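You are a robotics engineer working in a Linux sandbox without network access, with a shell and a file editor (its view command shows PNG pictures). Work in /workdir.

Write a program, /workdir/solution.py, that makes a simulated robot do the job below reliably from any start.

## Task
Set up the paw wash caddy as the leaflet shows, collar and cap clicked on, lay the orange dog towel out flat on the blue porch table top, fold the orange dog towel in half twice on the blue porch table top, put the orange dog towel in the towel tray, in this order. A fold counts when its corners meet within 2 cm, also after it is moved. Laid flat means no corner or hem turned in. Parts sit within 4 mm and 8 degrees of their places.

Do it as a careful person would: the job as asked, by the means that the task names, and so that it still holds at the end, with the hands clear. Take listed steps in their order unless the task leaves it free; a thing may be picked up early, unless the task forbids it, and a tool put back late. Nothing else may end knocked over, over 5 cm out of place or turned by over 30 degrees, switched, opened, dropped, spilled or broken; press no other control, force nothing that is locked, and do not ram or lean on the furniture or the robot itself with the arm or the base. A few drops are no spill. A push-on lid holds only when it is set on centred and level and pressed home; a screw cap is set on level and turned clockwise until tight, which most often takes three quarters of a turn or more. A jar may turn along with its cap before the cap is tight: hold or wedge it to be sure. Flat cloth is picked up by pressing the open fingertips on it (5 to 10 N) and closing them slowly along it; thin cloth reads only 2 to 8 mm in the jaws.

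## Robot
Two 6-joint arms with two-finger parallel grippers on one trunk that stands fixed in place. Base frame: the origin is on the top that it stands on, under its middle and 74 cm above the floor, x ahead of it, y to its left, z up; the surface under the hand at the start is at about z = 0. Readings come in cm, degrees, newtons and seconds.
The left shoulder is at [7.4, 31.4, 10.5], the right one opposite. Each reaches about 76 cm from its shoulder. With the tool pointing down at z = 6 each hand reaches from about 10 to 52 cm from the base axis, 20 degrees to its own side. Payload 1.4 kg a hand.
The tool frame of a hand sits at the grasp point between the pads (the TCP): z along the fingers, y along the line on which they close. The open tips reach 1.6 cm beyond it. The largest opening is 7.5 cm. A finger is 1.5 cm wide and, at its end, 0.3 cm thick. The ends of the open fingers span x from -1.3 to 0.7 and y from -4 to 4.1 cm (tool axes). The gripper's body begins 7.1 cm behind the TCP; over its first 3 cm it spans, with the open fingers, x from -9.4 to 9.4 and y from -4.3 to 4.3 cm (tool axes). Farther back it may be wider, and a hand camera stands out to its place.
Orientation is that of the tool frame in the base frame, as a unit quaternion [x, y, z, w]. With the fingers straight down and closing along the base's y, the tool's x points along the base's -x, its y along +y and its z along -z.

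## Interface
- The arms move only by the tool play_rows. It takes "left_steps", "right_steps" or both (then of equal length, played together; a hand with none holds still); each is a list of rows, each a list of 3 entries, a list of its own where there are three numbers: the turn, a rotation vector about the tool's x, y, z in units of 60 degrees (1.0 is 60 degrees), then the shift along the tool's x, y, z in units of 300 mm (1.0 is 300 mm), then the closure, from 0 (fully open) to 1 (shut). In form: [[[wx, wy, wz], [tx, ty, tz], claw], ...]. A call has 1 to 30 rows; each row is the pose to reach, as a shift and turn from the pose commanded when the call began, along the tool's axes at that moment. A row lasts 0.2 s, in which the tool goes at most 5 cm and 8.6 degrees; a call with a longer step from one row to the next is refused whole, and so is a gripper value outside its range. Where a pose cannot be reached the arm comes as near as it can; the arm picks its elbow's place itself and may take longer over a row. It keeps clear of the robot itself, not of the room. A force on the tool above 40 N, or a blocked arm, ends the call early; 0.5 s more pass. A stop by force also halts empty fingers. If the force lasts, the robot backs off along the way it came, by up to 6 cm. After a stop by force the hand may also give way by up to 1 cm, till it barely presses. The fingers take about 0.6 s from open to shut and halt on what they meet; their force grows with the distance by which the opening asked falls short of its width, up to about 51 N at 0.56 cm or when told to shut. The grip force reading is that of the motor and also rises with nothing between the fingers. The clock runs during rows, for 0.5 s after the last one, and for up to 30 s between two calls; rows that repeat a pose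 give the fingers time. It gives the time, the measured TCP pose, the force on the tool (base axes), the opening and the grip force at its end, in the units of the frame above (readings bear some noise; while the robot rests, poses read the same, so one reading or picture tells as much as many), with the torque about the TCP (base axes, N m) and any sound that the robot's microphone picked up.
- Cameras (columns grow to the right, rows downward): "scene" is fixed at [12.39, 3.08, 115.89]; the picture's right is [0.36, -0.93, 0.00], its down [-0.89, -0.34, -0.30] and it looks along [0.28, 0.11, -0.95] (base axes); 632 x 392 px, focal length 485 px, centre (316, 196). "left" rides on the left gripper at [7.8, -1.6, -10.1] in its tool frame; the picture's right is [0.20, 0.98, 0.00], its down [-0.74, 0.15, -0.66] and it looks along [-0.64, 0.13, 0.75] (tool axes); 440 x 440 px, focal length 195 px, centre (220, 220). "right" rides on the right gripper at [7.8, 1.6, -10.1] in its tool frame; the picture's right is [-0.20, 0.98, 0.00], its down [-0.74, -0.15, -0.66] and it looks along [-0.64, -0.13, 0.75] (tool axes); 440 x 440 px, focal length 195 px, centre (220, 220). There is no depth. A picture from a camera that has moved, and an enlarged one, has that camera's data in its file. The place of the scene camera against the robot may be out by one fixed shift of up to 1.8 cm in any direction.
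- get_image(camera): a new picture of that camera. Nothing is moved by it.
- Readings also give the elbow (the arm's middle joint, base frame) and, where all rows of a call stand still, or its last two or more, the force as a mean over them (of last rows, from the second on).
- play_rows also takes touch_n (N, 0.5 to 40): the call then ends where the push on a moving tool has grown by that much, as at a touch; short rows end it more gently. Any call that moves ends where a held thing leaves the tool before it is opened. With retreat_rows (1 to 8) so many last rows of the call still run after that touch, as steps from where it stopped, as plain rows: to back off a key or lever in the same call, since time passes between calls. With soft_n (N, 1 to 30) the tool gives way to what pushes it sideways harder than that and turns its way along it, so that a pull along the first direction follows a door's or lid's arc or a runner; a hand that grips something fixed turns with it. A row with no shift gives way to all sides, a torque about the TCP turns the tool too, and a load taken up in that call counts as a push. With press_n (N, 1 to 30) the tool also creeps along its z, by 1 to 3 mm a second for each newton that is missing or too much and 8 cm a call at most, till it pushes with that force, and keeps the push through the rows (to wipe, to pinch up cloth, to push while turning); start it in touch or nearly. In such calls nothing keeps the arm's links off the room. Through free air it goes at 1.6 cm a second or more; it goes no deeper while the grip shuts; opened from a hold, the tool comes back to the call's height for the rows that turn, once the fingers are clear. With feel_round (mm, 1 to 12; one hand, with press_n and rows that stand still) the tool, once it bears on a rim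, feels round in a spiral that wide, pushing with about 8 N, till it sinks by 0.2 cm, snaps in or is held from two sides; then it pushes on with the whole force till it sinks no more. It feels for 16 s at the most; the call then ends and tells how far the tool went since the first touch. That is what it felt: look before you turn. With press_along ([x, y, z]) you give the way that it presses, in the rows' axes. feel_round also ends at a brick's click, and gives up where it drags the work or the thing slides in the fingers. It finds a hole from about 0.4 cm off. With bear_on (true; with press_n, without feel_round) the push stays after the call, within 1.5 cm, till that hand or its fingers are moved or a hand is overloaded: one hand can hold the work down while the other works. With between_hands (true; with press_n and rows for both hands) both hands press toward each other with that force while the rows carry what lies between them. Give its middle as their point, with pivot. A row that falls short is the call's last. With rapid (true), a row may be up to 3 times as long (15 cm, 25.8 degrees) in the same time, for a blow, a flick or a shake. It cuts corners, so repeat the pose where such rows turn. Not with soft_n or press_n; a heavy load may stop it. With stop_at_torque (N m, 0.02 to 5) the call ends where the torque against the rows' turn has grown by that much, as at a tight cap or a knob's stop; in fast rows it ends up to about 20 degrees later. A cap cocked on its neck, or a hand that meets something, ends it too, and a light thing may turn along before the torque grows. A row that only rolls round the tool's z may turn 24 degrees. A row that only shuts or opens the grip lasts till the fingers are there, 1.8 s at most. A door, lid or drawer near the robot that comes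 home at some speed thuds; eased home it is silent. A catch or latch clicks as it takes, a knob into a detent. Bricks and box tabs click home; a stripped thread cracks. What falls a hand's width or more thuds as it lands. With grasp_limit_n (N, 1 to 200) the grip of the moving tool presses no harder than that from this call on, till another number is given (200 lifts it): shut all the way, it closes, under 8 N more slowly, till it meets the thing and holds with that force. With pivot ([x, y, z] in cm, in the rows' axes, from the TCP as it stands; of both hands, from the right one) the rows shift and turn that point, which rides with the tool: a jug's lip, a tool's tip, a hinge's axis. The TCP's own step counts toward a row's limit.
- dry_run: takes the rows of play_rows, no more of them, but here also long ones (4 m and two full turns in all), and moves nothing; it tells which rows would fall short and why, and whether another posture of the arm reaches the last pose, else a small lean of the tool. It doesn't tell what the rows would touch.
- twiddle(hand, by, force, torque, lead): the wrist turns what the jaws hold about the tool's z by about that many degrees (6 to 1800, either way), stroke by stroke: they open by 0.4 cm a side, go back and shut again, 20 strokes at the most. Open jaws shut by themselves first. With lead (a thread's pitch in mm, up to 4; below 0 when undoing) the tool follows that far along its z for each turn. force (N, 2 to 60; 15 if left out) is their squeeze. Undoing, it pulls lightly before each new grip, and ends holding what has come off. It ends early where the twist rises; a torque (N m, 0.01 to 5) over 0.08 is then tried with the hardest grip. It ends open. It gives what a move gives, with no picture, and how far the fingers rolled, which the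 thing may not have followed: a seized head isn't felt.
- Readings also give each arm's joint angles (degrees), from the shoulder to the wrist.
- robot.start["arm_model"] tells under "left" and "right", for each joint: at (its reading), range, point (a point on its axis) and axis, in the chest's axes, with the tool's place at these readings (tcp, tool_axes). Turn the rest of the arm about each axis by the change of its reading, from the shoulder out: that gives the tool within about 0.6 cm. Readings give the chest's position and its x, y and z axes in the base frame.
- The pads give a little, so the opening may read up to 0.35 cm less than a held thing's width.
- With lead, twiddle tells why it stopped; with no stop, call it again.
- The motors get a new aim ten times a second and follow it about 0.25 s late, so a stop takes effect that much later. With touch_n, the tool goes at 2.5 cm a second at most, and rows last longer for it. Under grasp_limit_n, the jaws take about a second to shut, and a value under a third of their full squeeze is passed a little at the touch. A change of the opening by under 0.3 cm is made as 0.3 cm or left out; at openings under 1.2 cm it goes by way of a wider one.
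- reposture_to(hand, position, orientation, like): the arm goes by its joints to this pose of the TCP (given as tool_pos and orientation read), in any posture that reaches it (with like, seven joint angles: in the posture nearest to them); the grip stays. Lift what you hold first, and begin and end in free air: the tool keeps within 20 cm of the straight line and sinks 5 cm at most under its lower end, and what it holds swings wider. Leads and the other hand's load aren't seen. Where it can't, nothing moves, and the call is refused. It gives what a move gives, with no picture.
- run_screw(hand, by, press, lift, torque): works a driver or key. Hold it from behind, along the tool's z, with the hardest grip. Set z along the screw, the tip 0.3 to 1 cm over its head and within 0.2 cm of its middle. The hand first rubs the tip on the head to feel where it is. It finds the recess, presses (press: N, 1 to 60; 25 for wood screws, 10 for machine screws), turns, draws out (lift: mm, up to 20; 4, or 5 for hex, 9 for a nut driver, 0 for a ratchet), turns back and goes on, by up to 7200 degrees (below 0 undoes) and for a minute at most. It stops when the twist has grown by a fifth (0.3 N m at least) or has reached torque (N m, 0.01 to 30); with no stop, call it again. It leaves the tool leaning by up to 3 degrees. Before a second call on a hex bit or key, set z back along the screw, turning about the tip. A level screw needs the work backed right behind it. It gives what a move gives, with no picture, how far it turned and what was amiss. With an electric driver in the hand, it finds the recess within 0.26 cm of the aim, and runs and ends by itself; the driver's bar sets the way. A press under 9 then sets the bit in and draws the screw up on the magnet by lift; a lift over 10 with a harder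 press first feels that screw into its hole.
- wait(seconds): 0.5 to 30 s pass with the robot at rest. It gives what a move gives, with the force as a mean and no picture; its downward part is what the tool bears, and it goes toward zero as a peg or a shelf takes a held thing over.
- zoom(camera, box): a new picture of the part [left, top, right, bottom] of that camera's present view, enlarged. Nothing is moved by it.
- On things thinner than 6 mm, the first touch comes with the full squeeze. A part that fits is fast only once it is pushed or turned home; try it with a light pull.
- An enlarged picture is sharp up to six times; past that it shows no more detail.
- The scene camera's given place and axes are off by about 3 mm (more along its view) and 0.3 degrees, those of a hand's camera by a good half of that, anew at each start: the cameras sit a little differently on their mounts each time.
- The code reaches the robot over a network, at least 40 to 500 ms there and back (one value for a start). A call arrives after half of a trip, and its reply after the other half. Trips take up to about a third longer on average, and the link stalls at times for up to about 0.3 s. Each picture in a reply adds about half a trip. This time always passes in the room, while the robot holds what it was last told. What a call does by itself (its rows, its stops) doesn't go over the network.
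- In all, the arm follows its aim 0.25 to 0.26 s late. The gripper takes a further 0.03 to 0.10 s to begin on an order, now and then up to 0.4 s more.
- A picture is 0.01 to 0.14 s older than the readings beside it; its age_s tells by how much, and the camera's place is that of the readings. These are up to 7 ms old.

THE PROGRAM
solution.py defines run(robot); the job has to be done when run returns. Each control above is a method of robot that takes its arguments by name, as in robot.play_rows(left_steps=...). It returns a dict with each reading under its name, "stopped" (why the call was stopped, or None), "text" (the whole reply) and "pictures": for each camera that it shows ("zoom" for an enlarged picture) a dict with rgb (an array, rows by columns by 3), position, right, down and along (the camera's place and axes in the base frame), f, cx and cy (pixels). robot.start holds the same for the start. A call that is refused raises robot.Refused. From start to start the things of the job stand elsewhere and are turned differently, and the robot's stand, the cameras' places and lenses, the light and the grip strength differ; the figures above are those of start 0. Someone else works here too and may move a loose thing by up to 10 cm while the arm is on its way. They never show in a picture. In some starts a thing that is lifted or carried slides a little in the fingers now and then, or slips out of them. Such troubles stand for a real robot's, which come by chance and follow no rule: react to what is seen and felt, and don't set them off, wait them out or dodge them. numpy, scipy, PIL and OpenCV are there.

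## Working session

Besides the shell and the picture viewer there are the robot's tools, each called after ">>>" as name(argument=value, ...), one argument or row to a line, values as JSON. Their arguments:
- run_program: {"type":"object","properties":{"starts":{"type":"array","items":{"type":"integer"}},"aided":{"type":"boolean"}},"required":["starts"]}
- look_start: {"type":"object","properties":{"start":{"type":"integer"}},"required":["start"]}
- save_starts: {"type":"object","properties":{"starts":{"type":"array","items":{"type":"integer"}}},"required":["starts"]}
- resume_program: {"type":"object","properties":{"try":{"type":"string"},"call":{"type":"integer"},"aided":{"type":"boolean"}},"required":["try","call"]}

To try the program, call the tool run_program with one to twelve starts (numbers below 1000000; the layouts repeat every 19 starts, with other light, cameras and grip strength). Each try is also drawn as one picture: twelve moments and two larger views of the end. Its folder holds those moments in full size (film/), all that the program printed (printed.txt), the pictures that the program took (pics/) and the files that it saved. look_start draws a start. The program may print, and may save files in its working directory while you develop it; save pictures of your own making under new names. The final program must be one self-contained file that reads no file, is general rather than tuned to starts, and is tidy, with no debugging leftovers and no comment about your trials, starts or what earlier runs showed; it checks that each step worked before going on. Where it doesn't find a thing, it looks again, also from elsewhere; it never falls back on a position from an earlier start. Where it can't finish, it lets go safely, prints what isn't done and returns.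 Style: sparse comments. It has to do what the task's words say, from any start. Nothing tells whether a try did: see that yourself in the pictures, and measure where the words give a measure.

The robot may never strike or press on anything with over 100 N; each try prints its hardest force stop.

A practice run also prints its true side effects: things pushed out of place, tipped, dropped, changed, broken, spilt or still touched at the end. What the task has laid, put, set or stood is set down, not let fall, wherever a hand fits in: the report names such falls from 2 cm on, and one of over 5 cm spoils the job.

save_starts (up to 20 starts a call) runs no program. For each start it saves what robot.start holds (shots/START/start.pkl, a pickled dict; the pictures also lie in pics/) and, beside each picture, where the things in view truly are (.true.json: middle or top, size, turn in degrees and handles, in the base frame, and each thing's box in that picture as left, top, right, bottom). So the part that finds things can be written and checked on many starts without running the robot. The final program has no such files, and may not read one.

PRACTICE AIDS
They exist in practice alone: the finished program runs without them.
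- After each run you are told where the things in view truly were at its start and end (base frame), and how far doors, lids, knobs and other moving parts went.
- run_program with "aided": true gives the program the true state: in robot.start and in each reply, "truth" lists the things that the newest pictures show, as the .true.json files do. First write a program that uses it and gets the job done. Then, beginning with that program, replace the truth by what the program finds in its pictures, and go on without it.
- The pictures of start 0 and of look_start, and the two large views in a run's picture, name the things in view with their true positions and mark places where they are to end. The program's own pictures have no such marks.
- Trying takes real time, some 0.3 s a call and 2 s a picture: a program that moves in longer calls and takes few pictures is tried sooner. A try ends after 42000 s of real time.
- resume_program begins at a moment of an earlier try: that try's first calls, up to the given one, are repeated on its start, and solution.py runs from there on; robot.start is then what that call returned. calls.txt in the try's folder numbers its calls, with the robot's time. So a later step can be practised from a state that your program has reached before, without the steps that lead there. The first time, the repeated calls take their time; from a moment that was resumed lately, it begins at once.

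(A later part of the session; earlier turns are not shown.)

```bash
cd /workdir && cat src/m_job.py src/dbg.py
```

```text
class Worker(Body):
    """Looking and getting about among the things on the table."""

    def __init__(self, robot):
        super().__init__(robot)
        self.cameras = {name: View.of(pic) for name, pic in robot.start['pictures'].items()}
        self.survey = Survey(self, self.cameras['scene'].T)
        self.posts = {'unknown': PARTS_BLANKET, 'towel': (42, -10, 24, 7.5), 'mast': (0, 0, 6, 150)}
        self.tables = {}
        self.load = {arm: NOTHING for arm in self.arms}
        self.filled = []
        self.marks = {'caddy': Caddy(self.filled), 'tray': Tray()}
        self.index = {}

    def place(self, name):
        return flat_pose(self.survey.places[self.index[name]])

    @property
    def caddy(self):
        return self.place('caddy')

    def look(self, arm=None, at=None, pad=0.0):
        """A picture of a hand's camera or the scene camera, enlarged on the points `at` if given."""
        name = 'scene' if arm is None else arm.side
        T = self.survey.scene() if arm is None else arm.camera()
        whole = self.cameras[name].at(T)
        if at is not None:
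            at = np.atleast_2d(at)
            uv = whole.project(at)
            size = np.array(whole.rgb.shape[1::-1])
            rim = 3 + pad * whole.f / np.linalg.norm(at - whole.eye, axis=1).min()
            lo, hi = np.clip(uv.min(0) - rim, 0, size), np.clip(uv.max(0) + rim, 0, size)
            half = size * np.clip(((hi - lo) / size).max(), 1 / 6, 1) / 2
            if half[0] < 0.45 * size[0]:
                mid = np.clip((lo + hi) / 2, half, size - half)
                box = np.rint(np.r_[mid - half, mid + half]).astype(int).tolist()
                return View.of(self.call('zoom', camera=name, box=box)['pictures']['zoom']).at(T)
        return View.of(self.call('get_image', camera=name)['pictures'][name]).at(T)

    def hand(self, arm, q=None, opening=None, loaded=True):
        centres, radii = hand_balls(arm, arm.opening if opening is None else opening)
        if loaded:
            centres, radii = join((centres, radii), self.load[arm])
        return apply(arm.pose(q), centres), radii

    def robot_balls(self):
        return join(*[part for arm in self.arms for part in (self.hand(arm), arm.links())])

    def blockers(self):
        return self.robot_balls()

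    def evidence(self, arm=None, at=None, pad=0.0):
        name = 'scene' if arm is None else arm.side
        balls = join(*[b for a in self.arms for b in (self.hand(a, loaded=a is not arm), a.links())])
        if name not in self.tables:
            self.tables[name] = table_tone(self.look(arm), balls)
        return Evidence(self.look(arm, at, pad), self.tables[name], balls)

    def clear(self, arm, path, opening=None, ignore=()):
        """The least distance of the hand and its load from the things about and from its own shoulder."""
        centres, radii = join(hand_balls(arm, arm.opening if opening is None else opening), self.load[arm])
        posts = np.vstack([post for name, post in self.posts.items() if name not in ignore]
                          + [(*a.base[:2], 6.5, 15) for a in self.arms])
        least = 20.0
        for q in path:
            c = apply(arm.pose(q), centres)
            near = posts[np.hypot(*(posts[:, :2] - c[:, :2].mean(0)).T) < posts[:, 2] + 22]
            if len(near):
                out = np.hypot(c[:, None, 0] - near[:, 0], c[:, None, 1] - near[:, 1]) - near[:, 2]
                up = c[:, None, 2] - near[:, 3]
                d = np.hypot(np.maximum(out, 0), np.maximum(up, 0)) + np.minimum(np.maximum(out, up), 0)
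                least = min(least, (d.min(1) - radii).min())
        return least

    def upward(self, arm, q, height):
        """Joint angles over the same spot at this height, leaning out as far as that needs."""
        T = arm.pose(q)
        axis = np.cross(toward(arm.bearing(T[:3, 3])), UP)
        for lean in range(0, 70, 4):
            high = arm.ik(frame([T[0, 3], T[1, 3], max(height, T[2, 3])], turn(axis * np.radians(lean)) @ T[:3, :3]), q)
            if high is not None:
                return high
        return q

    def travel(self, arm, goal, claw=None, speed=4.0, ignore=()):
        """Goes to these joint angles, over the things on the table."""
        if not arm.synced:
            self.sync(arm)
        need = min(2.0, self.clear(arm, [arm.q], None, ignore) - 0.2, self.clear(arm, [goal], None, ignore) - 0.2)
        floor = min(3.0, *[self.hand(arm, q)[0][:, 2].min() - 0.3 for q in (arm.q, goal)])
        best = (-99, None)
        for height in (None, 12, 15, 18, 21, 24, 28):
            stops = [goal] if height is None else [self.upward(arm, arm.q, height), self.upward(arm, goal, height), goal]
            path = self.split(arm, stops, 2.5)
            low = min(self.hand(arm, q)[0][:, 2].min() for q in path)
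            room = min(self.clear(arm, path, None, ignore), need + low - floor)
            best = max(best, (room, stops), key=lambda b: b[0])
            if room >= need:
                break
        dbg('travel', arm.side, arm.pose(goal)[:3, 3], 'height', height, 'room', round(best[0], 1), round(need, 1))  #DBG
        stops = best[1]
        stops[-1] = self.lead(arm, stops)[-1]
        reply = self.play({arm: self.split(arm, stops, speed)}, None if claw is None else {arm: claw})
        if reply['stopped']:
            raise Failed(f"the {arm.side} hand was stopped on its way: {reply['stopped']}")

    def park(self, arms, region):
        """Folds the arms back to where they hide the least of these points from the scene camera."""
        view = self.cameras['scene'].at(self.survey.scene())
        for arm in arms:
            options = []
            for swing in (0, 25, 50, 75, 100):
                for radius in (17, 24):
                    q = arm.ik(hand_pose(arm.base + radius * toward(arm.out * swing) + 22 * UP, arm.out * swing, 32))
                    if q is not None:
                        hides = hidden(view, region, join(self.hand(arm, q), arm.links(q))).mean()
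                        options.append((hides + 1e-4 * np.abs(q - arm.q).max(), q))
            self.travel(arm, min(options, key=lambda o: o[0])[1])

    def viewpoint(self, arm, spot, targets, yaw, pitch, roll=0, share=0.9):
        """Joint angles near the given hand pose from which the camera sees the targets past the fingers."""
        whole = self.cameras[arm.side]
        tries = sorted((abs(a) + 1.5 * abs(b), a, b) for a in range(-60, 61, 10) for b in range(-24, 41, 8))
        for _, a, b in tries:
            T = hand_pose(spot, yaw + a, pitch + b, roll)
            view = whole.at(T @ arm.lens())
            seen = view.inside(view.project(targets), 25) & ((targets - view.eye) @ view.T[:3, 2] > 3)
            if seen.mean() < share:
                continue
            q = arm.ik(T, margin=5)
            if q is not None and self.clear(arm, [q]) > 2.5 and (seen & ~hidden(view, targets, self.hand(arm, q))).mean() >= share:
                return q
        return None

    def outline(self, name):
        half = self.marks[name].half
        return apply(self.place(name), sides(half, 0.5, CADDY_TOP)[0][::3])

    def sight_mark(self, name, arm, reach=0.0, turns=(0,)):
        """Fits a landmark in a new picture and adds it to the survey. Tells if it showed."""
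        mark, C, here = self.marks[name], self.place(name), self.survey.places[self.index[name]]
        view = self.look(arm, self.outline(name), reach + 1)
        if reach:
            C = flat_pose(search_mark(view, mark, here, reach, here[2] + np.array(turns), mark.half[0] / 30)[0])
        C, H, matched = fit_mark(view, mark, C, self.blockers())
        D = inv(self.place(name)) @ C  #DBG
        dbg('sight', name, arm and arm.side, D[:3, 3], np.degrees(turn_of(D[:3, :3])), round(matched, 2))  #DBG
        dbg_part('mark', view, [(mark, C)])  #DBG
        if matched < 0.6:
            return False
        self.survey.add(self.index[name], arm, None if arm is None else arm.q, view, C, H)
        self.survey.solve()
        return True

    def find_mark(self, name, arm, around):
        """Finds a landmark with the scene camera, moving this arm aside if need be."""
        for attempt in range(3):
            place, score = search_mark(self.look(), self.marks[name], around, 40, np.arange(-180, 180, 5), 0.5)
            dbg('find', name, place, round(score, 2))  #DBG
            self.index[name] = len(self.survey.places)
            self.survey.places.append(place)
            if score > 0.45 and self.sight_mark(name, None, 1.5, (-3, 0, 3)):
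                return
            self.survey.places.pop()
            swing = arm.out * (100 - 40 * attempt)
            self.travel(arm, arm.ik(hand_pose(arm.base + 22 * toward(swing) + 22 * UP, swing, 32)))
        raise Failed(f'the {name} was not found')

    def moved(self, name):
        """Tells if the scene camera shows a landmark in a new place, and notes that place."""
        old, mark = self.index[name], self.marks[name]
        here, view = self.survey.places[old], self.look(None, self.outline(name), 12)
        matched = fit_mark(view, mark, self.place(name), self.blockers())[2]
        dbg('moved?', name, round(matched, 2))  #DBG
        if matched > 0.55:
            return False
        if name == 'caddy' and len(self.filled) > 3:
            mark = Caddy(HOLES)
        place, score = search_mark(view, mark, here, 12, here[2] + np.arange(-36, 37, 4), mark.half[0] / 20)
        dbg('moved?', name, place - here, round(score, 2))  #DBG
        if score < 0.4 or np.abs((place - here) / [1.0, 1.0, 5]).max() < 1:
            return False
        self.index[name] = len(self.survey.places)
        self.survey.places.append(place)
        if self.sight_mark(name, None, 0.5):
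            return True
        self.index[name] = old
        self.survey.places.pop()
        return False

    def calibrate(self, arm, name, spots, share=0.9, least=4):
        """Looks at a landmark from many postures. spots: bearing, radius, height, pitch and roll of the hand."""
        sightings = self.survey.sightings
        for attempt in range(3):
            first = len(sightings)
            for bearing, radius, height, pitch, roll in spots:
                bearing += (0, 5, -5)[attempt]
                spot = arm.base + radius * toward(bearing) + height * UP
                targets = self.outline(name)
                yaw = bearing + 0.5 * wrap(heading(targets.mean(0) - spot + 12 * toward(bearing)) - bearing)
                q = self.viewpoint(arm, spot, targets, yaw, pitch, roll, share)
                if q is not None:
                    self.travel(arm, q)
                    known = sum(s[0] is arm for s in sightings)
                    self.sight_mark(name, arm, 7 if known < 2 else 3, np.arange(-8, 9, 2) if known < 3 else (0,))
            self.park([arm], self.outline(name))
            last = len(sightings)
            if self.moved(name):
                del sightings[first:last]
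                self.survey.solve(3)
            elif sum(s[0] is arm for s in sightings) >= least:
                self.survey.solve(3)
                return
        raise Failed(f'the {arm.side} hand camera did not see the {name} often enough')

    def ready_left(self):
        for arm in self.arms:
            arm.aim = self.upward(arm, arm.q, arm.read[2, 3] + 1.5)
            self.sync(arm)
        self.park(self.arms, PARTS_AREA)
        self.find_mark('caddy', self.left, (45, 20))
        self.calibrate(self.left, 'caddy', LEFT_SPOTS, least=6)

    def ready_right(self):
        self.park(self.arms, grid((22, 58), (-48, 20), 6, 2.0))
        self.find_mark('tray', self.right, (45, -25))
        self.fence_tray()
        self.calibrate(self.right, 'tray', RIGHT_SPOTS, 0.65)
        self.calibrate(self.right, 'caddy', FAR_SPOTS, 0.7)

    def fence_tray(self):
        ground = apply(self.place('tray'), grid((-12, 12), (-8, 8), 2))
        self.posts['tray'] = np.c_[ground[:, :2], [(2.3, CADDY_TOP)] * len(ground)]


PARTS_BLANKET = [(45, 15, 26, 10.5), (45, 50, 26, 10.5)]
PARTS_AREA = grid((22, 58), (0, 62), 6, 2.0)
LEFT_SPOTS = [(0, 36, 18, 22, 0), (8, 40, 20, 28, 25), (-10, 43, 16, 22, -30), (-35, 36, 16, 12, 0),
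              (-45, 25, 16, 8, -35), (0, 21, 17, 10, 30), (5, 28, 24, 35, -20), (45, 24, 16, 8, 0),
              (35, 34, 17, 15, 35), (20, 42, 17, 22, -15), (-20, 42, 20, 30, 10)]
RIGHT_SPOTS = [(0, 22, 19, 12, -20), (0, 32, 22, 22, 15), (5, 42, 22, 30, -10), (-20, 42, 18, 25, 30),
               (-35, 27, 17, 8, 0), (22, 46, 17, 28, -25), (35, 36, 16, 12, 0), (45, 25, 16, 8, 30),
               (20, 30, 27, 35, -30), (25, 38, 12, 10, 20)]
FAR_SPOTS = [(55, 48, 18, 30, 0), (45, 53, 16, 35, -25), (60, 38, 17, 15, 25)]
import pickle, os, json, time as _time
_LOG = open('log.txt', 'w')
_STATE = {'n': 0, 'truth': {}, 't0': _time.time(), 'time': 0}
np.set_printoptions(suppress=True, linewidth=200, precision=2)


def dbg(*a):
    print(f"[{_STATE['n']} t={_STATE['time']:.0f} r={_time.time()-_STATE['t0']:.0f}]", *a, file=_LOG, flush=True)


def dbg_call(body, name, args, reply):
    _STATE['n'] += 1
    _STATE['time'] = reply.get('time', _STATE['time'])
    for t in reply.get('truth', []) or []:
        _STATE['truth'][t['name']] = t
    _STATE['reply'] = reply
    if 'left_moment' in reply:
        _STATE.setdefault('trace', []).append((_STATE['n'], name, [(a.aim.copy(), a.q.copy(), a.force.copy(), np.array(reply[a.side + '_moment']), a.opening) for a in body.arms]))
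    known = ('stopped', 'text', 'time', 'truth', 'pictures', 'taken', 'chest position', 'chest axes')
    known += ('stops so far',)
    extra = {k: v for k, v in reply.items() if k not in known and not k.startswith(('left_', 'right_')) and 'joints allow' not in k and 'times; it has' not in k}
    if reply.get('stopped') or extra:
        dbg('   reply', name, reply.get('stopped'), extra)


def truth(name):
    for k, t in _STATE['truth'].items():
        if name in k:
            return t


def dbg_img(name, img):
    cv2.imwrite(f"d{_STATE['n']:04d}_{name}.jpg", np.ascontiguousarray(img[..., ::-1]), [cv2.IMWRITE_JPEG_QUALITY, 88])


def dbg_save(name, obj):
    pickle.dump(obj, open(f"d{_STATE['n']:04d}_{name}.pkl", 'wb'))


def _register():
    import sys, types
    m = types.ModuleType('<run_path>')
    m.__dict__.update({k: v for k, v in globals().items() if isinstance(v, type)})
    sys.modules['<run_path>'] = m


def dbg_keep(w, name):
    _register()
    robot, w.robot = w.robot, None
    pickle.dump((w, _STATE['n'], _STATE['truth']), open(f"ck_{name}_{_STATE['n']}.pkl", 'wb'))
    w.robot = robot


def dbg_resume(robot, path, cls=None):
    _register()
    w, _STATE['n'], _STATE['truth'] = pickle.load(open('/workdir/runs/' + path, 'rb'))
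    w.robot = robot
    if hasattr(w.survey, 'caddies'):
        w.survey.places = w.survey.__dict__.pop('caddies')
        w.marks, w.index = {'caddy': Caddy(w.filled), 'tray': Tray()}, {'caddy': len(w.survey.places) - 1}
    if cls:
        w.__class__ = cls
    return w


def dbg_part(name, view, items):
    im = np.ascontiguousarray(view.rgb).copy()
    for part, T in items:
        P = (part.edges if hasattr(part, 'edges') else part.outline)(apply(inv(T), view.eye))[0]
        for u in view.project(apply(T, P)):
            cv2.circle(im, (int(round(u[0] * 4)), int(round(u[1] * 4))), 3, (255, 255, 0), -1, cv2.LINE_AA, 2)
    dbg_img(name, im)


def tilt(T):
    return np.degrees(turn_of(T[:3, :3]))[:2] if abs(T[2, 2]) < 0 else np.degrees(np.arcsin(T[:2, 2]))


def dbg_off(w, name, T):
    t, c = truth({'balm': 'balm stick'}.get(name, name)), truth('caddy')
    if t is None or c is None:
        return None
    return apply(inv(w.caddy), apply(T, PARTS[name].height / 2 * UP)) - (np.array(t['centre']) - np.array(c['centre']) * [1, 1, 0])


def dbg_towel(w, name='', box=None):
    v = w.look(None, box if box is not None else grid((18, 60), (-26, 22), 6, 2.0), 0)
    dbg_img('towel_' + name, v.rgb)
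    t = truth('dog towel')
    if t:
        c = np.array(t['own_corners'])
        dbg('towel', name, c.tolist(), 'open', t['lies_open'], 'top', t['top_z'], 'sides', np.linalg.norm(c - np.roll(c, 1, 0), axis=1))
    return v


def dbg_corners():
    return np.array(truth('dog towel')['own_corners']) * [1, 1, 0] + [.35, .4, 0]


AREA = np.array([(x, y, 2.0) for x in range(22, 59, 6) for y in range(-26, 23, 6)])


def dbg_sheet(w, s, e):
    X = s.X[::2, ::2][int(26/.3):int(90/.3), int(3/.3):int(50/.3)]
    im = np.ascontiguousarray(sample(e.view.rgb, e.view.project(X + 0.3 * UP)))
    px = lambda p: tuple(((p - X[0, 0])[:2] / .3).round().astype(int).tolist())
    for p, k in zip(s.rim[::3], s.sure[::3]):
        if not k:
            cv2.circle(im, px(p), 1, (0, 0, 255), -1)
    for p, a, pl in s.tips():
        cv2.circle(im, px(p), 3, (0, 255, 0), 1)
    dbg_img('sheet', im.transpose(1, 0, 2)[::-1, ::-1])
    t = truth('dog towel')
    if t:
        dbg('towel', np.array(t['own_corners']).tolist(), 'open', t['lies_open'], 'top', t['top_z'])


def dbg_auto(robot, cls):
    import glob
    best = []
    for f in glob.glob('/workdir/runs/*/ck_*.pkl'):
        n = f[:-4].split('_')[-1]
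        try:
            times = dict(l.split()[:2] for l in open(os.path.dirname(f) + '/calls.txt') if l[0].isdigit())
            best.append((round(abs(float(times[n]) - robot.start['time']), 1), -os.path.getmtime(f), f))
        except Exception:
            pass
    d, _, f = min(best)
    w = dbg_resume(robot, f[len('/workdir/runs/'):], cls)
    _STATE['from'] = os.path.basename(f).split('_')[1]
    dbg('resumed', f[len('/workdir/runs/'):], d)
    return w


def dbg_state(w, name, pic=True):
    if pic:
        dbg_img('towel_' + name, w.look(None, grid((20, 54), (-46, 38), 6, 2.0) if name.startswith('tray') else grid((20, 46), (-24, 36), 6, 2.0), 0).rgb)
    t = truth('dog towel')
    if t:
        c = np.array(t['own_corners'])
        dbg('TOWEL', name, c.tolist(), 'top', t['top_z'])
        if name[:4] in ('half', 'quar', 'tray'):
            d = c[:, :2]
            dbg('   A-B', d[0] - d[1], 'D-C', d[3] - d[2], *(('B-C', d[1] - d[2], 'A-D', d[0] - d[3], 'max', np.linalg.norm(d[:, None] - d, axis=2).max().round(2)) if name[:4] != 'half' else ()))


def dbg_corner(view, sheet, seen, z, arm):
    im = np.ascontiguousarray(view.rgb).copy()
    for u in view.project(sheet.rim[sheet.sure][::2] + z * UP):
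        cv2.circle(im, (int(u[0]), int(u[1])), 1, (255, 255, 0), -1)
    if seen is not None:
        u = view.project(seen + z * UP)
        cv2.circle(im, (int(u[0]), int(u[1])), 6, (0, 255, 0), 1)
    dbg_img('corner_' + (arm.side if arm else 'scene'), im)
```

```bash
cd /workdir && cat src/n_fit.py
```

```text
# For each part: what it goes on, the height of its foot there, and the height at which it enters.
SEATS = {'washer': (None, CADDY_FLOOR, CADDY_TOP), 'liner': ('washer', 0.3, 8.2), 'collar': ('washer', 6.85, 8.2),
         'soap': (None, CADDY_FLOOR, CADDY_TOP), 'brush': (None, CADDY_FLOOR, CADDY_TOP),
         'balm': (None, CADDY_FLOOR, CADDY_TOP), 'cap': ('balm', 5.8, 7.5)}
LIDS = ('collar', 'cap')
SQUEEZE = {'liner': 11, 'cap': 30}
LEAN = {'collar': 8.0, 'cap': 5.0}
SCAN_SPOTS = [(-35, 23, 19, 14), (0, 21, 19, 14), (40, 23, 19, 14), (25, 34, 19, 20), (-20, 34, 19, 20)]


class Fitter(Worker):
    """Puts the caddy's parts together with the left hand."""

    def __init__(self, robot):
        super().__init__(robot)
        self.places = {}
        self.held = None
        self.squash = 0.0
        self.done = []

    def note(self, name, T):
        part = PARTS[name]
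        self.places[name] = T
        self.posts[name] = (T[0, 3], T[1, 3], part.radius, T[2, 3] + part.height)

    def forget(self, name):
        self.places.pop(name, None)
        self.posts.pop(name, None)

    def blockers(self):
        return join(self.robot_balls(), *[PARTS[name].balls(T) for name, T in self.places.items()])

    def loose(self):
        return [name for name in PARTS if name not in self.filled and not (self.held and self.held[0] == name)]

    def hold(self, name, grip):
        self.held = name and (name, grip)
        self.load[self.left] = PARTS[name].balls(grip) if name else NOTHING

    def mask(self, *but):
        """A test for points hidden by the robot, the caddy or parts other than these."""
        balls = join(*[b for arm in self.arms for b in (self.hand(arm, loaded=False), arm.links())])
        others = {name: T for name, T in self.places.items() if name not in but}
        if self.held and self.held[0] not in but:
            others[self.held[0]] = self.left.pose() @ self.held[1]

        def test(view, X):
            out = hidden(view, X, balls)
            for name, T in others.items():
                if np.linalg.norm(T[:2, 3] - X[:, :2].mean(0)) < 25:
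                    out |= PARTS[name].covers(T, view.eye, X, 0.15)
            way = view.eye - X
            at = apply(inv(self.caddy), X + way * ((CADDY_TOP - X[:, 2]) / way[:, 2])[:, None])
            return out | (X[:, 2] < CADDY_TOP + 0.1) & (np.abs(at[:, :2]).max(1) < CADDY_SIDE / 2 + 0.3)
        return test

    @staticmethod
    def ends(name, T):
        return apply(T, [(0, 0, 0), (0, 0, PARTS[name].height)])

    def overview(self):
        return [self.evidence(None, grid((20, 58), (y - 19, y + 19), 19, 5.0), 2) for y in (14, 48)]

    def scan(self):
        """Finds every loose part, with the scene camera and the left hand's camera."""
        arm = self.left
        for attempt in range(3):
            self.posts['unknown'] = PARTS_BLANKET
            views = []
            for bearing, radius, height, pitch in SCAN_SPOTS:
                bearing += (0, 14, -14)[attempt]
                self.travel(arm, arm.ik(hand_pose(arm.base + radius * toward(bearing) + height * UP, bearing, pitch)))
                views.append(self.evidence(arm))
            self.park([arm], PARTS_AREA)
            views += self.overview()
            for name in self.filled:
                for e in views:
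                    e.explain(PARTS[name], self.places[name])
            spots = grid((18, 62), (-12, 72), 0.6)
            spots = spots[np.abs(apply(inv(self.caddy), spots)[:, :2]).max(1) > CADDY_SIDE / 2 + 0.5]
            missing = []
            for name in self.loose():
                self.forget(name)
                spot, score = search_standing(views, PARTS[name], spots)
                dbg('scan', name, spot, round(score, 2))  #DBG
                if score < 0.55 - 0.08 * attempt:
                    missing.append(name)
                    continue
                self.note(name, upright(spot))
                for e in views:
                    e.explain(PARTS[name], self.places[name])
            self.posts['towel'] = carve(views, 'towel', (20, 64), (-26, 30), 8)
            self.fence_caddy()
            if not missing:
                del self.posts['unknown']
                return
        raise Failed('not found: ' + ', '.join(missing))

    def fence_caddy(self):
        self.posts['caddy'] = np.c_[apply(self.caddy, grid((-6, 6), (-6, 6), 2))[:, :2], [(1.8, CADDY_TOP)] * 49]
        for name in self.filled:
            self.note(name, upright(self.seat(name)[0]))

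    def undisturbed(self):
        """Tells if no loose part is seen to be missing from its place."""
        views = self.overview() + [self.evidence(self.left)]
        for name in self.loose():
            own = [copy.copy(e) for e in views]
            for e in own:
                e.free = e.free.copy()
                for other, T in self.places.items():
                    if other != name:
                        e.explain(PARTS[other], T)
            score, seen = rate_all(own, PARTS[name], np.eye(3), self.places[name][:3, 3] + grid((-0.6, 0.6), (-0.6, 0.6), 0.6))
            if seen.min() > 0.5 and score.max() < 0.2:
                dbg('gone', name, score.max(), seen.min())  #DBG
                return False
        return True

    def seat(self, name):
        """Where a part's foot is to end, and the height at which it enters."""
        base, depth, rim = SEATS[name]
        if base is None:
            return apply(self.caddy, HOLES[name][:2] + (depth,)), rim
        return apply(self.places[base], depth * UP), self.places[base][2, 3] + rim

    @staticmethod
    def span(name):
        return min(OPEN, 2 * PARTS[name].radius + 1.8)

    @staticmethod
    def stance(foot, yaw, lean=0.0):
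        """The pose of a part that faces along yaw, with its foot swung ahead by lean."""
        return frame(foot, turn([0, 0, np.radians(yaw)]) @ turn([0, -np.radians(lean), 0]))

    @staticmethod
    def grip_pose(name, pitch):
        """The hand's pose in the axes of the part; the pads' lowest corners come to lie by its axis."""
        part, t = PARTS[name], np.radians(pitch)
        back = 0.8 * (1.6 * np.sin(t) - 0.5 * np.cos(t))
        return hand_pose(vec(-back, 0, part.grip), 0, pitch)

    def grasps(self, name, foot, grip, lift, ignore, lean=0, margin=6):
        """Ways for the hand to hold a part that stands at `foot`, best first: (rating, yaw)."""
        arm, out = self.left, []
        others = join(NOTHING, *[PARTS[other].balls(T) for other, T in self.places.items() if other not in ignore])
        for swing in range(-100, 101, 10):
            yaw = arm.bearing(foot) + swing
            q = arm.ik(self.stance(foot, yaw) @ grip, margin=margin * (3 if lean > 0 else 1))
            high = None if q is None else arm.ik(self.stance(foot + lift * UP, yaw, lean) @ grip, q, margin=margin - 1)
            if high is not None:
                path = [q, (q + high) / 2, high]
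                room = self.clear(arm, path, self.span(name), ignore + ['towel'])
                room = min(room, self.clear(arm, path, self.span(name), ignore) + 1.0)
                hides = hidden(self.cameras['left'].at(arm.camera(q)), foot + PARTS[name].skin[0], others).mean()
                out.append((min(room, 1.5) - 3 * max(0, 0.5 - room) - 0.006 * abs(swing) - 1.5 * hides, yaw))
        return sorted(out, reverse=True)

    def ways_in(self, name, grip, margin=6):
        foot, rim = self.seat(name)
        base = [SEATS[name][0], 'liner'] if SEATS[name][0] else []
        return self.grasps(name, foot, grip, rim - foot[2] + 2.0, [name] + base, LEAN.get(name, -11.0), margin)

    def plan(self, name):
        """The pitch and heading of the hand for taking a part, so that it can also set it in."""
        options = []
        for pitch in range(20, 49, 4):
            take = self.grasps(name, self.places[name][:3, 3], self.grip_pose(name, pitch), 5, [name])
            put = take and self.ways_in(name, self.grip_pose(name, pitch - 2))
            if put:
                options.append((take[0][0] + put[0][0] - 0.02 * pitch, pitch, take[0][1]))
        if not options:
            raise Failed(f'the {name} is out of reach')
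        dbg('plan', name, np.array(max(options)))  #DBG
        return max(options)[1:]

    def sight_part(self, name, reach=0.0):
        """Looks at a part on the table with the hand's camera. Notes its pose and tells if it is there."""
        part, T = PARTS[name], self.places[name]
        e = self.evidence(self.left, self.ends(name, T), part.radius + 1 + reach)
        for other, place in self.places.items():
            if other != name and np.linalg.norm(place[:2, 3] - e.view.eye[:2]) < np.linalg.norm(T[:2, 3] - e.view.eye[:2]):
                e.explain(PARTS[other], place)
        if reach:
            T = upright(search_standing([e], part, T[:3, 3] + grid((-reach, reach), (-reach, reach), 0.3))[0])
        T, matched, _ = fit_part(e.view, part, T, (1, 1, 0.05, 0, 0, 0), self.mask(name))
        score = rate_all([e], part, np.eye(3), T[None, :3, 3])[0][0]
        dbg('see', name, T[:3, 3] - self.places[name][:3, 3], round(matched, 2), round(score, 2))  #DBG
        dbg_part('see_' + name, e.view, [(part, T)])  #DBG
        if matched < 0.45 or score < (0.25 if reach else 0.05):
            return False
        self.note(name, T)
        return True

    def holds(self):
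        return bool(self.held) and self.left.claw > 0.9 and self.left.opening > PARTS[self.held[0]].width - 1.0

    def sight_held(self):
        """Fits the held part anew, as it may have slid or swung in the fingers."""
        arm, (name, grip) = self.left, self.held
        part, T = PARTS[name], arm.pose() @ grip
        if not self.holds():
            raise Failed(f'the {name} slipped out of the fingers')
        e = self.evidence(arm, self.ends(name, T), part.radius + 2)
        centre, guesses = apply(T, part.grip * UP), []
        slides = grid((-1.5, 1.5), (-2.4, 2.4), 0.3)[:, [0, 2, 1]]
        for swing in range(-42, 43, 3):
            R = T[:3, :3] @ turn([0, np.radians(swing), 0])
            spots = centre + (slides - part.grip * UP) @ R.T
            score = rate_all([e], part, R, spots)[0] - 0.01 * np.linalg.norm(slides, axis=1) - 0.001 * abs(swing)
            guesses.append((score.max(), frame(spots[score.argmax()], R)))
        mask, slid = self.mask(name), max(guesses, key=lambda g: g[0])[1]
        fits = [fit_part(e.view, part, G, (play, 0.03, play, 0.3, 3, 0), mask, 0.5, self.squash)
                for G, play in ((T, 0.03), (T, 0.4), (slid, 0.4))]
        now = fits[np.argmax([f[1] for f in fits] - vec(0, 0.06, 0.08))][0]
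        D = inv(T) @ now  #DBG
        dbg('held', name, D[:3, 3], tilt(D), np.array([f[1] for f in fits]), 'true', dbg_off(self, name, now))  #DBG
        dbg_part('held_' + name, e.view, [(part, now)])  #DBG
        self.hold(name, inv(arm.pose()) @ now)

    def take(self, name, wary):
        """Takes a standing part and lifts it."""
        arm, part = self.left, PARTS[name]
        pitch, yaw = self.plan(name)

        def grasp(above=0.0):
            return self.stance(self.places[name][:3, 3] * [1, 1, 0] + above * UP, yaw) @ self.grip_pose(name, pitch)

        above = min(5.0, part.height - part.grip + 3.2)
        self.travel(arm, arm.ik(grasp(above), margin=2), 1 - self.span(name) / OPEN)
        if not self.sight_part(name, 1.5) or wary and not self.undisturbed():
            raise Failed('a part was moved')
        self.move(arm, grasp(above), grasp(1.0), speed=1.5)
        for attempt in range(3):
            self.arrive(arm, grasp(), UP)
            if not self.sight_part(name) and wary:
                raise Failed(f'the {name} was moved')
            off = apply(inv(grasp()), arm.pose()[:3, 3])
            dbg('at grasp', off, gap(arm.pose(), grasp())[1])  #DBG
            if abs(off[1]) < 0.2 and np.linalg.norm(off) < 0.35:
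                break
        self.grip(arm, 0, 1, grasp_limit_n=SQUEEZE.get(name, 40))
        dbg('grip', arm.opening, part.width, _STATE['reply']['left_gripper_force'])  #DBG
        if abs(arm.opening - part.width) > 0.9:
            raise Failed(f'the fingers missed the {name}')
        T = self.stance(self.places[name][:3, 3], yaw)
        view = self.look(arm, self.ends(name, T), part.radius + 1)
        T, matched, self.squash = fit_part(view, part, T, (0.5, 0.5, 0.06, 0.7, 0.7, 4 if name in SQUEEZE else 1), self.mask(name))
        dbg('gripped', T[:3, 3] - self.places[name][:3, 3], tilt(T), round(matched, 2), round(self.squash, 1), dbg_off(self, name, T))  #DBG
        dbg_part('gripped_' + name, view, [(part, T)])  #DBG
        self.hold(name, inv(arm.pose()) @ T)
        self.forget(name)
        self.move(arm, shifted(arm.pose(), 3 * UP), speed=1.5)
        self.sight_held()

    def aim_at(self, name):
        """One look at the held part and its seat. Gives the seat as the hand's camera has it."""
        arm, base = self.left, SEATS[name][0]
        foot, rim = self.seat(name)
        self.sight_held()
        if base is None:
            view = self.look(arm, self.outline('caddy'), 1)
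            C, _, matched = fit_mark(view, self.marks['caddy'], self.caddy, self.blockers(), (0.6, 0.6, 0.3, 0.5, 0.5, 1))
            seen = apply(C, HOLES[name][:2] + (CADDY_TOP,))
            dbg_part('caddy', view, [(self.marks['caddy'], C)])  #DBG
        else:
            view = self.look(arm, self.ends(base, self.places[base]), PARTS[base].radius + 1)
            B, matched, _ = fit_part(view, PARTS[base], self.places[base], (0.5, 0.5, 0.1, 0.3, 0.3, 0), self.mask(base))
            seen = apply(B, SEATS[name][2] * UP)
            dbg_part('base', view, [(PARTS[base], B)])  #DBG
        dbg('seat', seen - [foot[0], foot[1], rim], round(matched, 2))  #DBG
        if matched < 0.3:
            raise Failed(f'the place for the {name} is not where it was')
        return seen

    def put(self, name):
        arm, part = self.left, PARTS[name]
        foot, rim = self.seat(name)
        mouth, depth = vec(foot[0], foot[1], rim), rim - foot[2]
        ways = self.ways_in(name, inv(self.held[1]), 5) or self.ways_in(name, inv(self.held[1]), 3)
        if not ways:
            self.set_down()
            raise Failed(f'the place for the {name} is out of reach')
        yaw = ways[0][1]
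        ahead = toward(yaw)
        lean = LEAN.get(name, -11.0)

        def tool(height, forward=0.0, lean=0.0):
            """The hand's pose for the part's foot at this height over the mouth, its foot swung ahead by lean."""
            return self.stance(mouth + height * UP + forward * ahead, yaw, lean) @ inv(self.held[1])

        def offset():
            off = (arm.pose() @ self.held[1])[:3, 3] - mouth
            return vec(off @ ahead, off @ np.cross(UP, ahead), off[2])

        dip = part.radius * np.sin(np.radians(abs(lean)))
        start = 1.2 * (name == 'collar') + 0.7 + dip
        self.travel(arm, arm.ik(tool(start + 1.2, -0.15, lean), margin=2))
        mouth = self.aim_at(name)
        self.heard = ''
        for attempt in range(4):
            for _ in range(4):
                self.arrive(arm, tool(start, -0.12, lean), UP)
                mouth = self.aim_at(name)
                dbg('hover', offset(), tilt(arm.pose() @ self.held[1]))  #DBG
                if abs(offset()[0] + 0.12) < 0.15 and abs(offset()[1]) < 0.1:
                    break
            inside = min(1.5, depth - 0.2)
            for poses in ([tool(dip, -0.12, lean), tool(-dip - 0.2, 0.15, lean)], [tool(-inside, 0.1, 0.3 * lean * (name not in LIDS))]):
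                self.move(arm, *poses, speed=0.6)
                dbg('in', offset(), tilt(arm.pose() @ self.held[1]), arm.aim - arm.q)  #DBG
            self.sight_held()
            dbg('entered?', offset(), tilt(arm.pose() @ self.held[1]))  #DBG
            if offset()[2] < -0.55 * inside:
                break
            self.move(arm, shifted(arm.pose(), (start + 0.5 - offset()[2]) * UP), speed=1.0)
        else:
            raise Failed(f'the {name} does not go in')
        low = -depth - 0.2 + 1.3 * (name == 'liner')
        self.move(arm, tool(max(low, -inside - 1)), tool(low), speed=0.8)
        self.sight_held()
        dbg('in', offset(), tilt(arm.pose() @ self.held[1]), 'want', low)  #DBG
        if name in LIDS:
            self.press(mouth)
            dbg('in', offset(), tilt(arm.pose() @ self.held[1]), 'want', -depth)  #DBG
        self.filled.append(name)
        self.release(foot)
        view = self.look(arm, self.ends(name, self.places[name]), part.radius + 1)
        S, matched, _ = fit_part(view, part, self.places[name], (0.4, 0.4, 0.4, 2, 2, 0), self.mask(name))
        dbg('SEATED', name, S[:3, 3] - foot, tilt(S), round(matched, 2), self.heard, dbg_off(self, name, upright(foot)))  #DBG
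        dbg_part('seated_' + name, view, [(part, S)])  #DBG

    def press(self, point):
        """Presses straight down at a point, ever harder, till something clicks."""
        arm = self.left
        T, rest, trim = arm.pose(), arm.aim.copy(), 0
        for force in range(4, 41, 4):
            now = arm.pose()
            off = np.r_[(T[:3, 3] - now[:3, 3]) * [1, 1, 0], np.degrees(turn_of(T[:3, :3] @ now[:3, :3].T))]
            trim = trim + 0.5 * np.linalg.solve(arm.jacobian(arm.q, now[:3, 3]), off)
            aim = rest + trim + arm.strain(arm.q, point, -force * UP)
            reply = self.play({arm: self.split(arm, [aim], 1.0)})
            dbg('press', force, arm.pose()[:3, 3] - T[:3, 3], gap(T, arm.pose())[1], arm.force, arm.aim - arm.q, self.heard)  #DBG
            if 'snap' in self.heard or 'click' in self.heard or reply['stopped']:
                break
        self.play({arm: self.split(arm, [arm.q.copy()], 1.5)})

    def set_down(self):
        """Stands the held part on a free spot of the table."""
        arm, (name, grip) = self.left, self.held
        spots = grid((26, 41), (14, 56), 3)
        posts = np.vstack([post for key, post in self.posts.items() if key != 'unknown'])
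        room = (np.hypot(*(spots[:, None, :2] - posts[:, :2]).T).T - posts[:, 2]).min(1)
        options = [(way[0] + 0.2 * min(room[k], 9), way[1], k) for k in np.argsort(-room)[:12]
                   for way in self.grasps(name, spots[k], inv(grip), 4, [name, 'unknown'])[:1]]
        if not options:
            raise Failed(f'there is no room to set the {name} down')
        _, yaw, k = max(options)
        self.travel(arm, arm.ik(self.stance(spots[k] + 4 * UP, yaw) @ inv(grip)))
        self.sight_held()
        self.move(arm, *[self.stance(spots[k] + z * UP, yaw) @ inv(self.held[1]) for z in (1.5, -0.2)], speed=0.8)
        self.release(spots[k])

    def release(self, foot):
        arm, (name, grip) = self.left, self.held
        self.note(name, upright(np.r_[(arm.pose() @ grip)[:2, 3], foot[2]]))
        self.grip(arm, self.span(name), 3)
        self.hold(None, None)
        self.move(arm, shifted(arm.pose(), (PARTS[name].height - PARTS[name].grip + 3) * UP), speed=1.5)

    def recover(self):
        """Lifts the hand clear and finds out anew where things are."""
        arm = self.left
        if not arm.synced:
            self.sync(arm)
        if not self.holds():
            self.hold(None, None)
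            self.grip(arm, min(OPEN, max(arm.opening + 1.5, 4)))
        self.follow(arm, [self.upward(arm, arm.q, h) for h in np.linspace(arm.pose()[2, 3], 19, 8)], 2.0)
        self.posts['unknown'] = PARTS_BLANKET
        self.park([arm], PARTS_AREA)
        if self.moved('caddy'):
            self.fence_caddy()
        if self.held:
            del self.posts['unknown']
        else:
            self.scan()

    def assemble(self):
        self.scan()
        for name in PARTS:
            for attempt in range(5):
                try:
                    if not self.held:
                        self.take(name, attempt == 0)
                    self.put(name)
                    break
                except Failed as why:
                    dbg('FAILED', name, why)  #DBG
                    dbg_img('failed', self.look(self.left).rgb)  #DBG
                    dbg_keep(self, 'failed')  #DBG
                    if name in self.filled:
                        break
                    if attempt == 4:
                        raise
                    self.recover()
```

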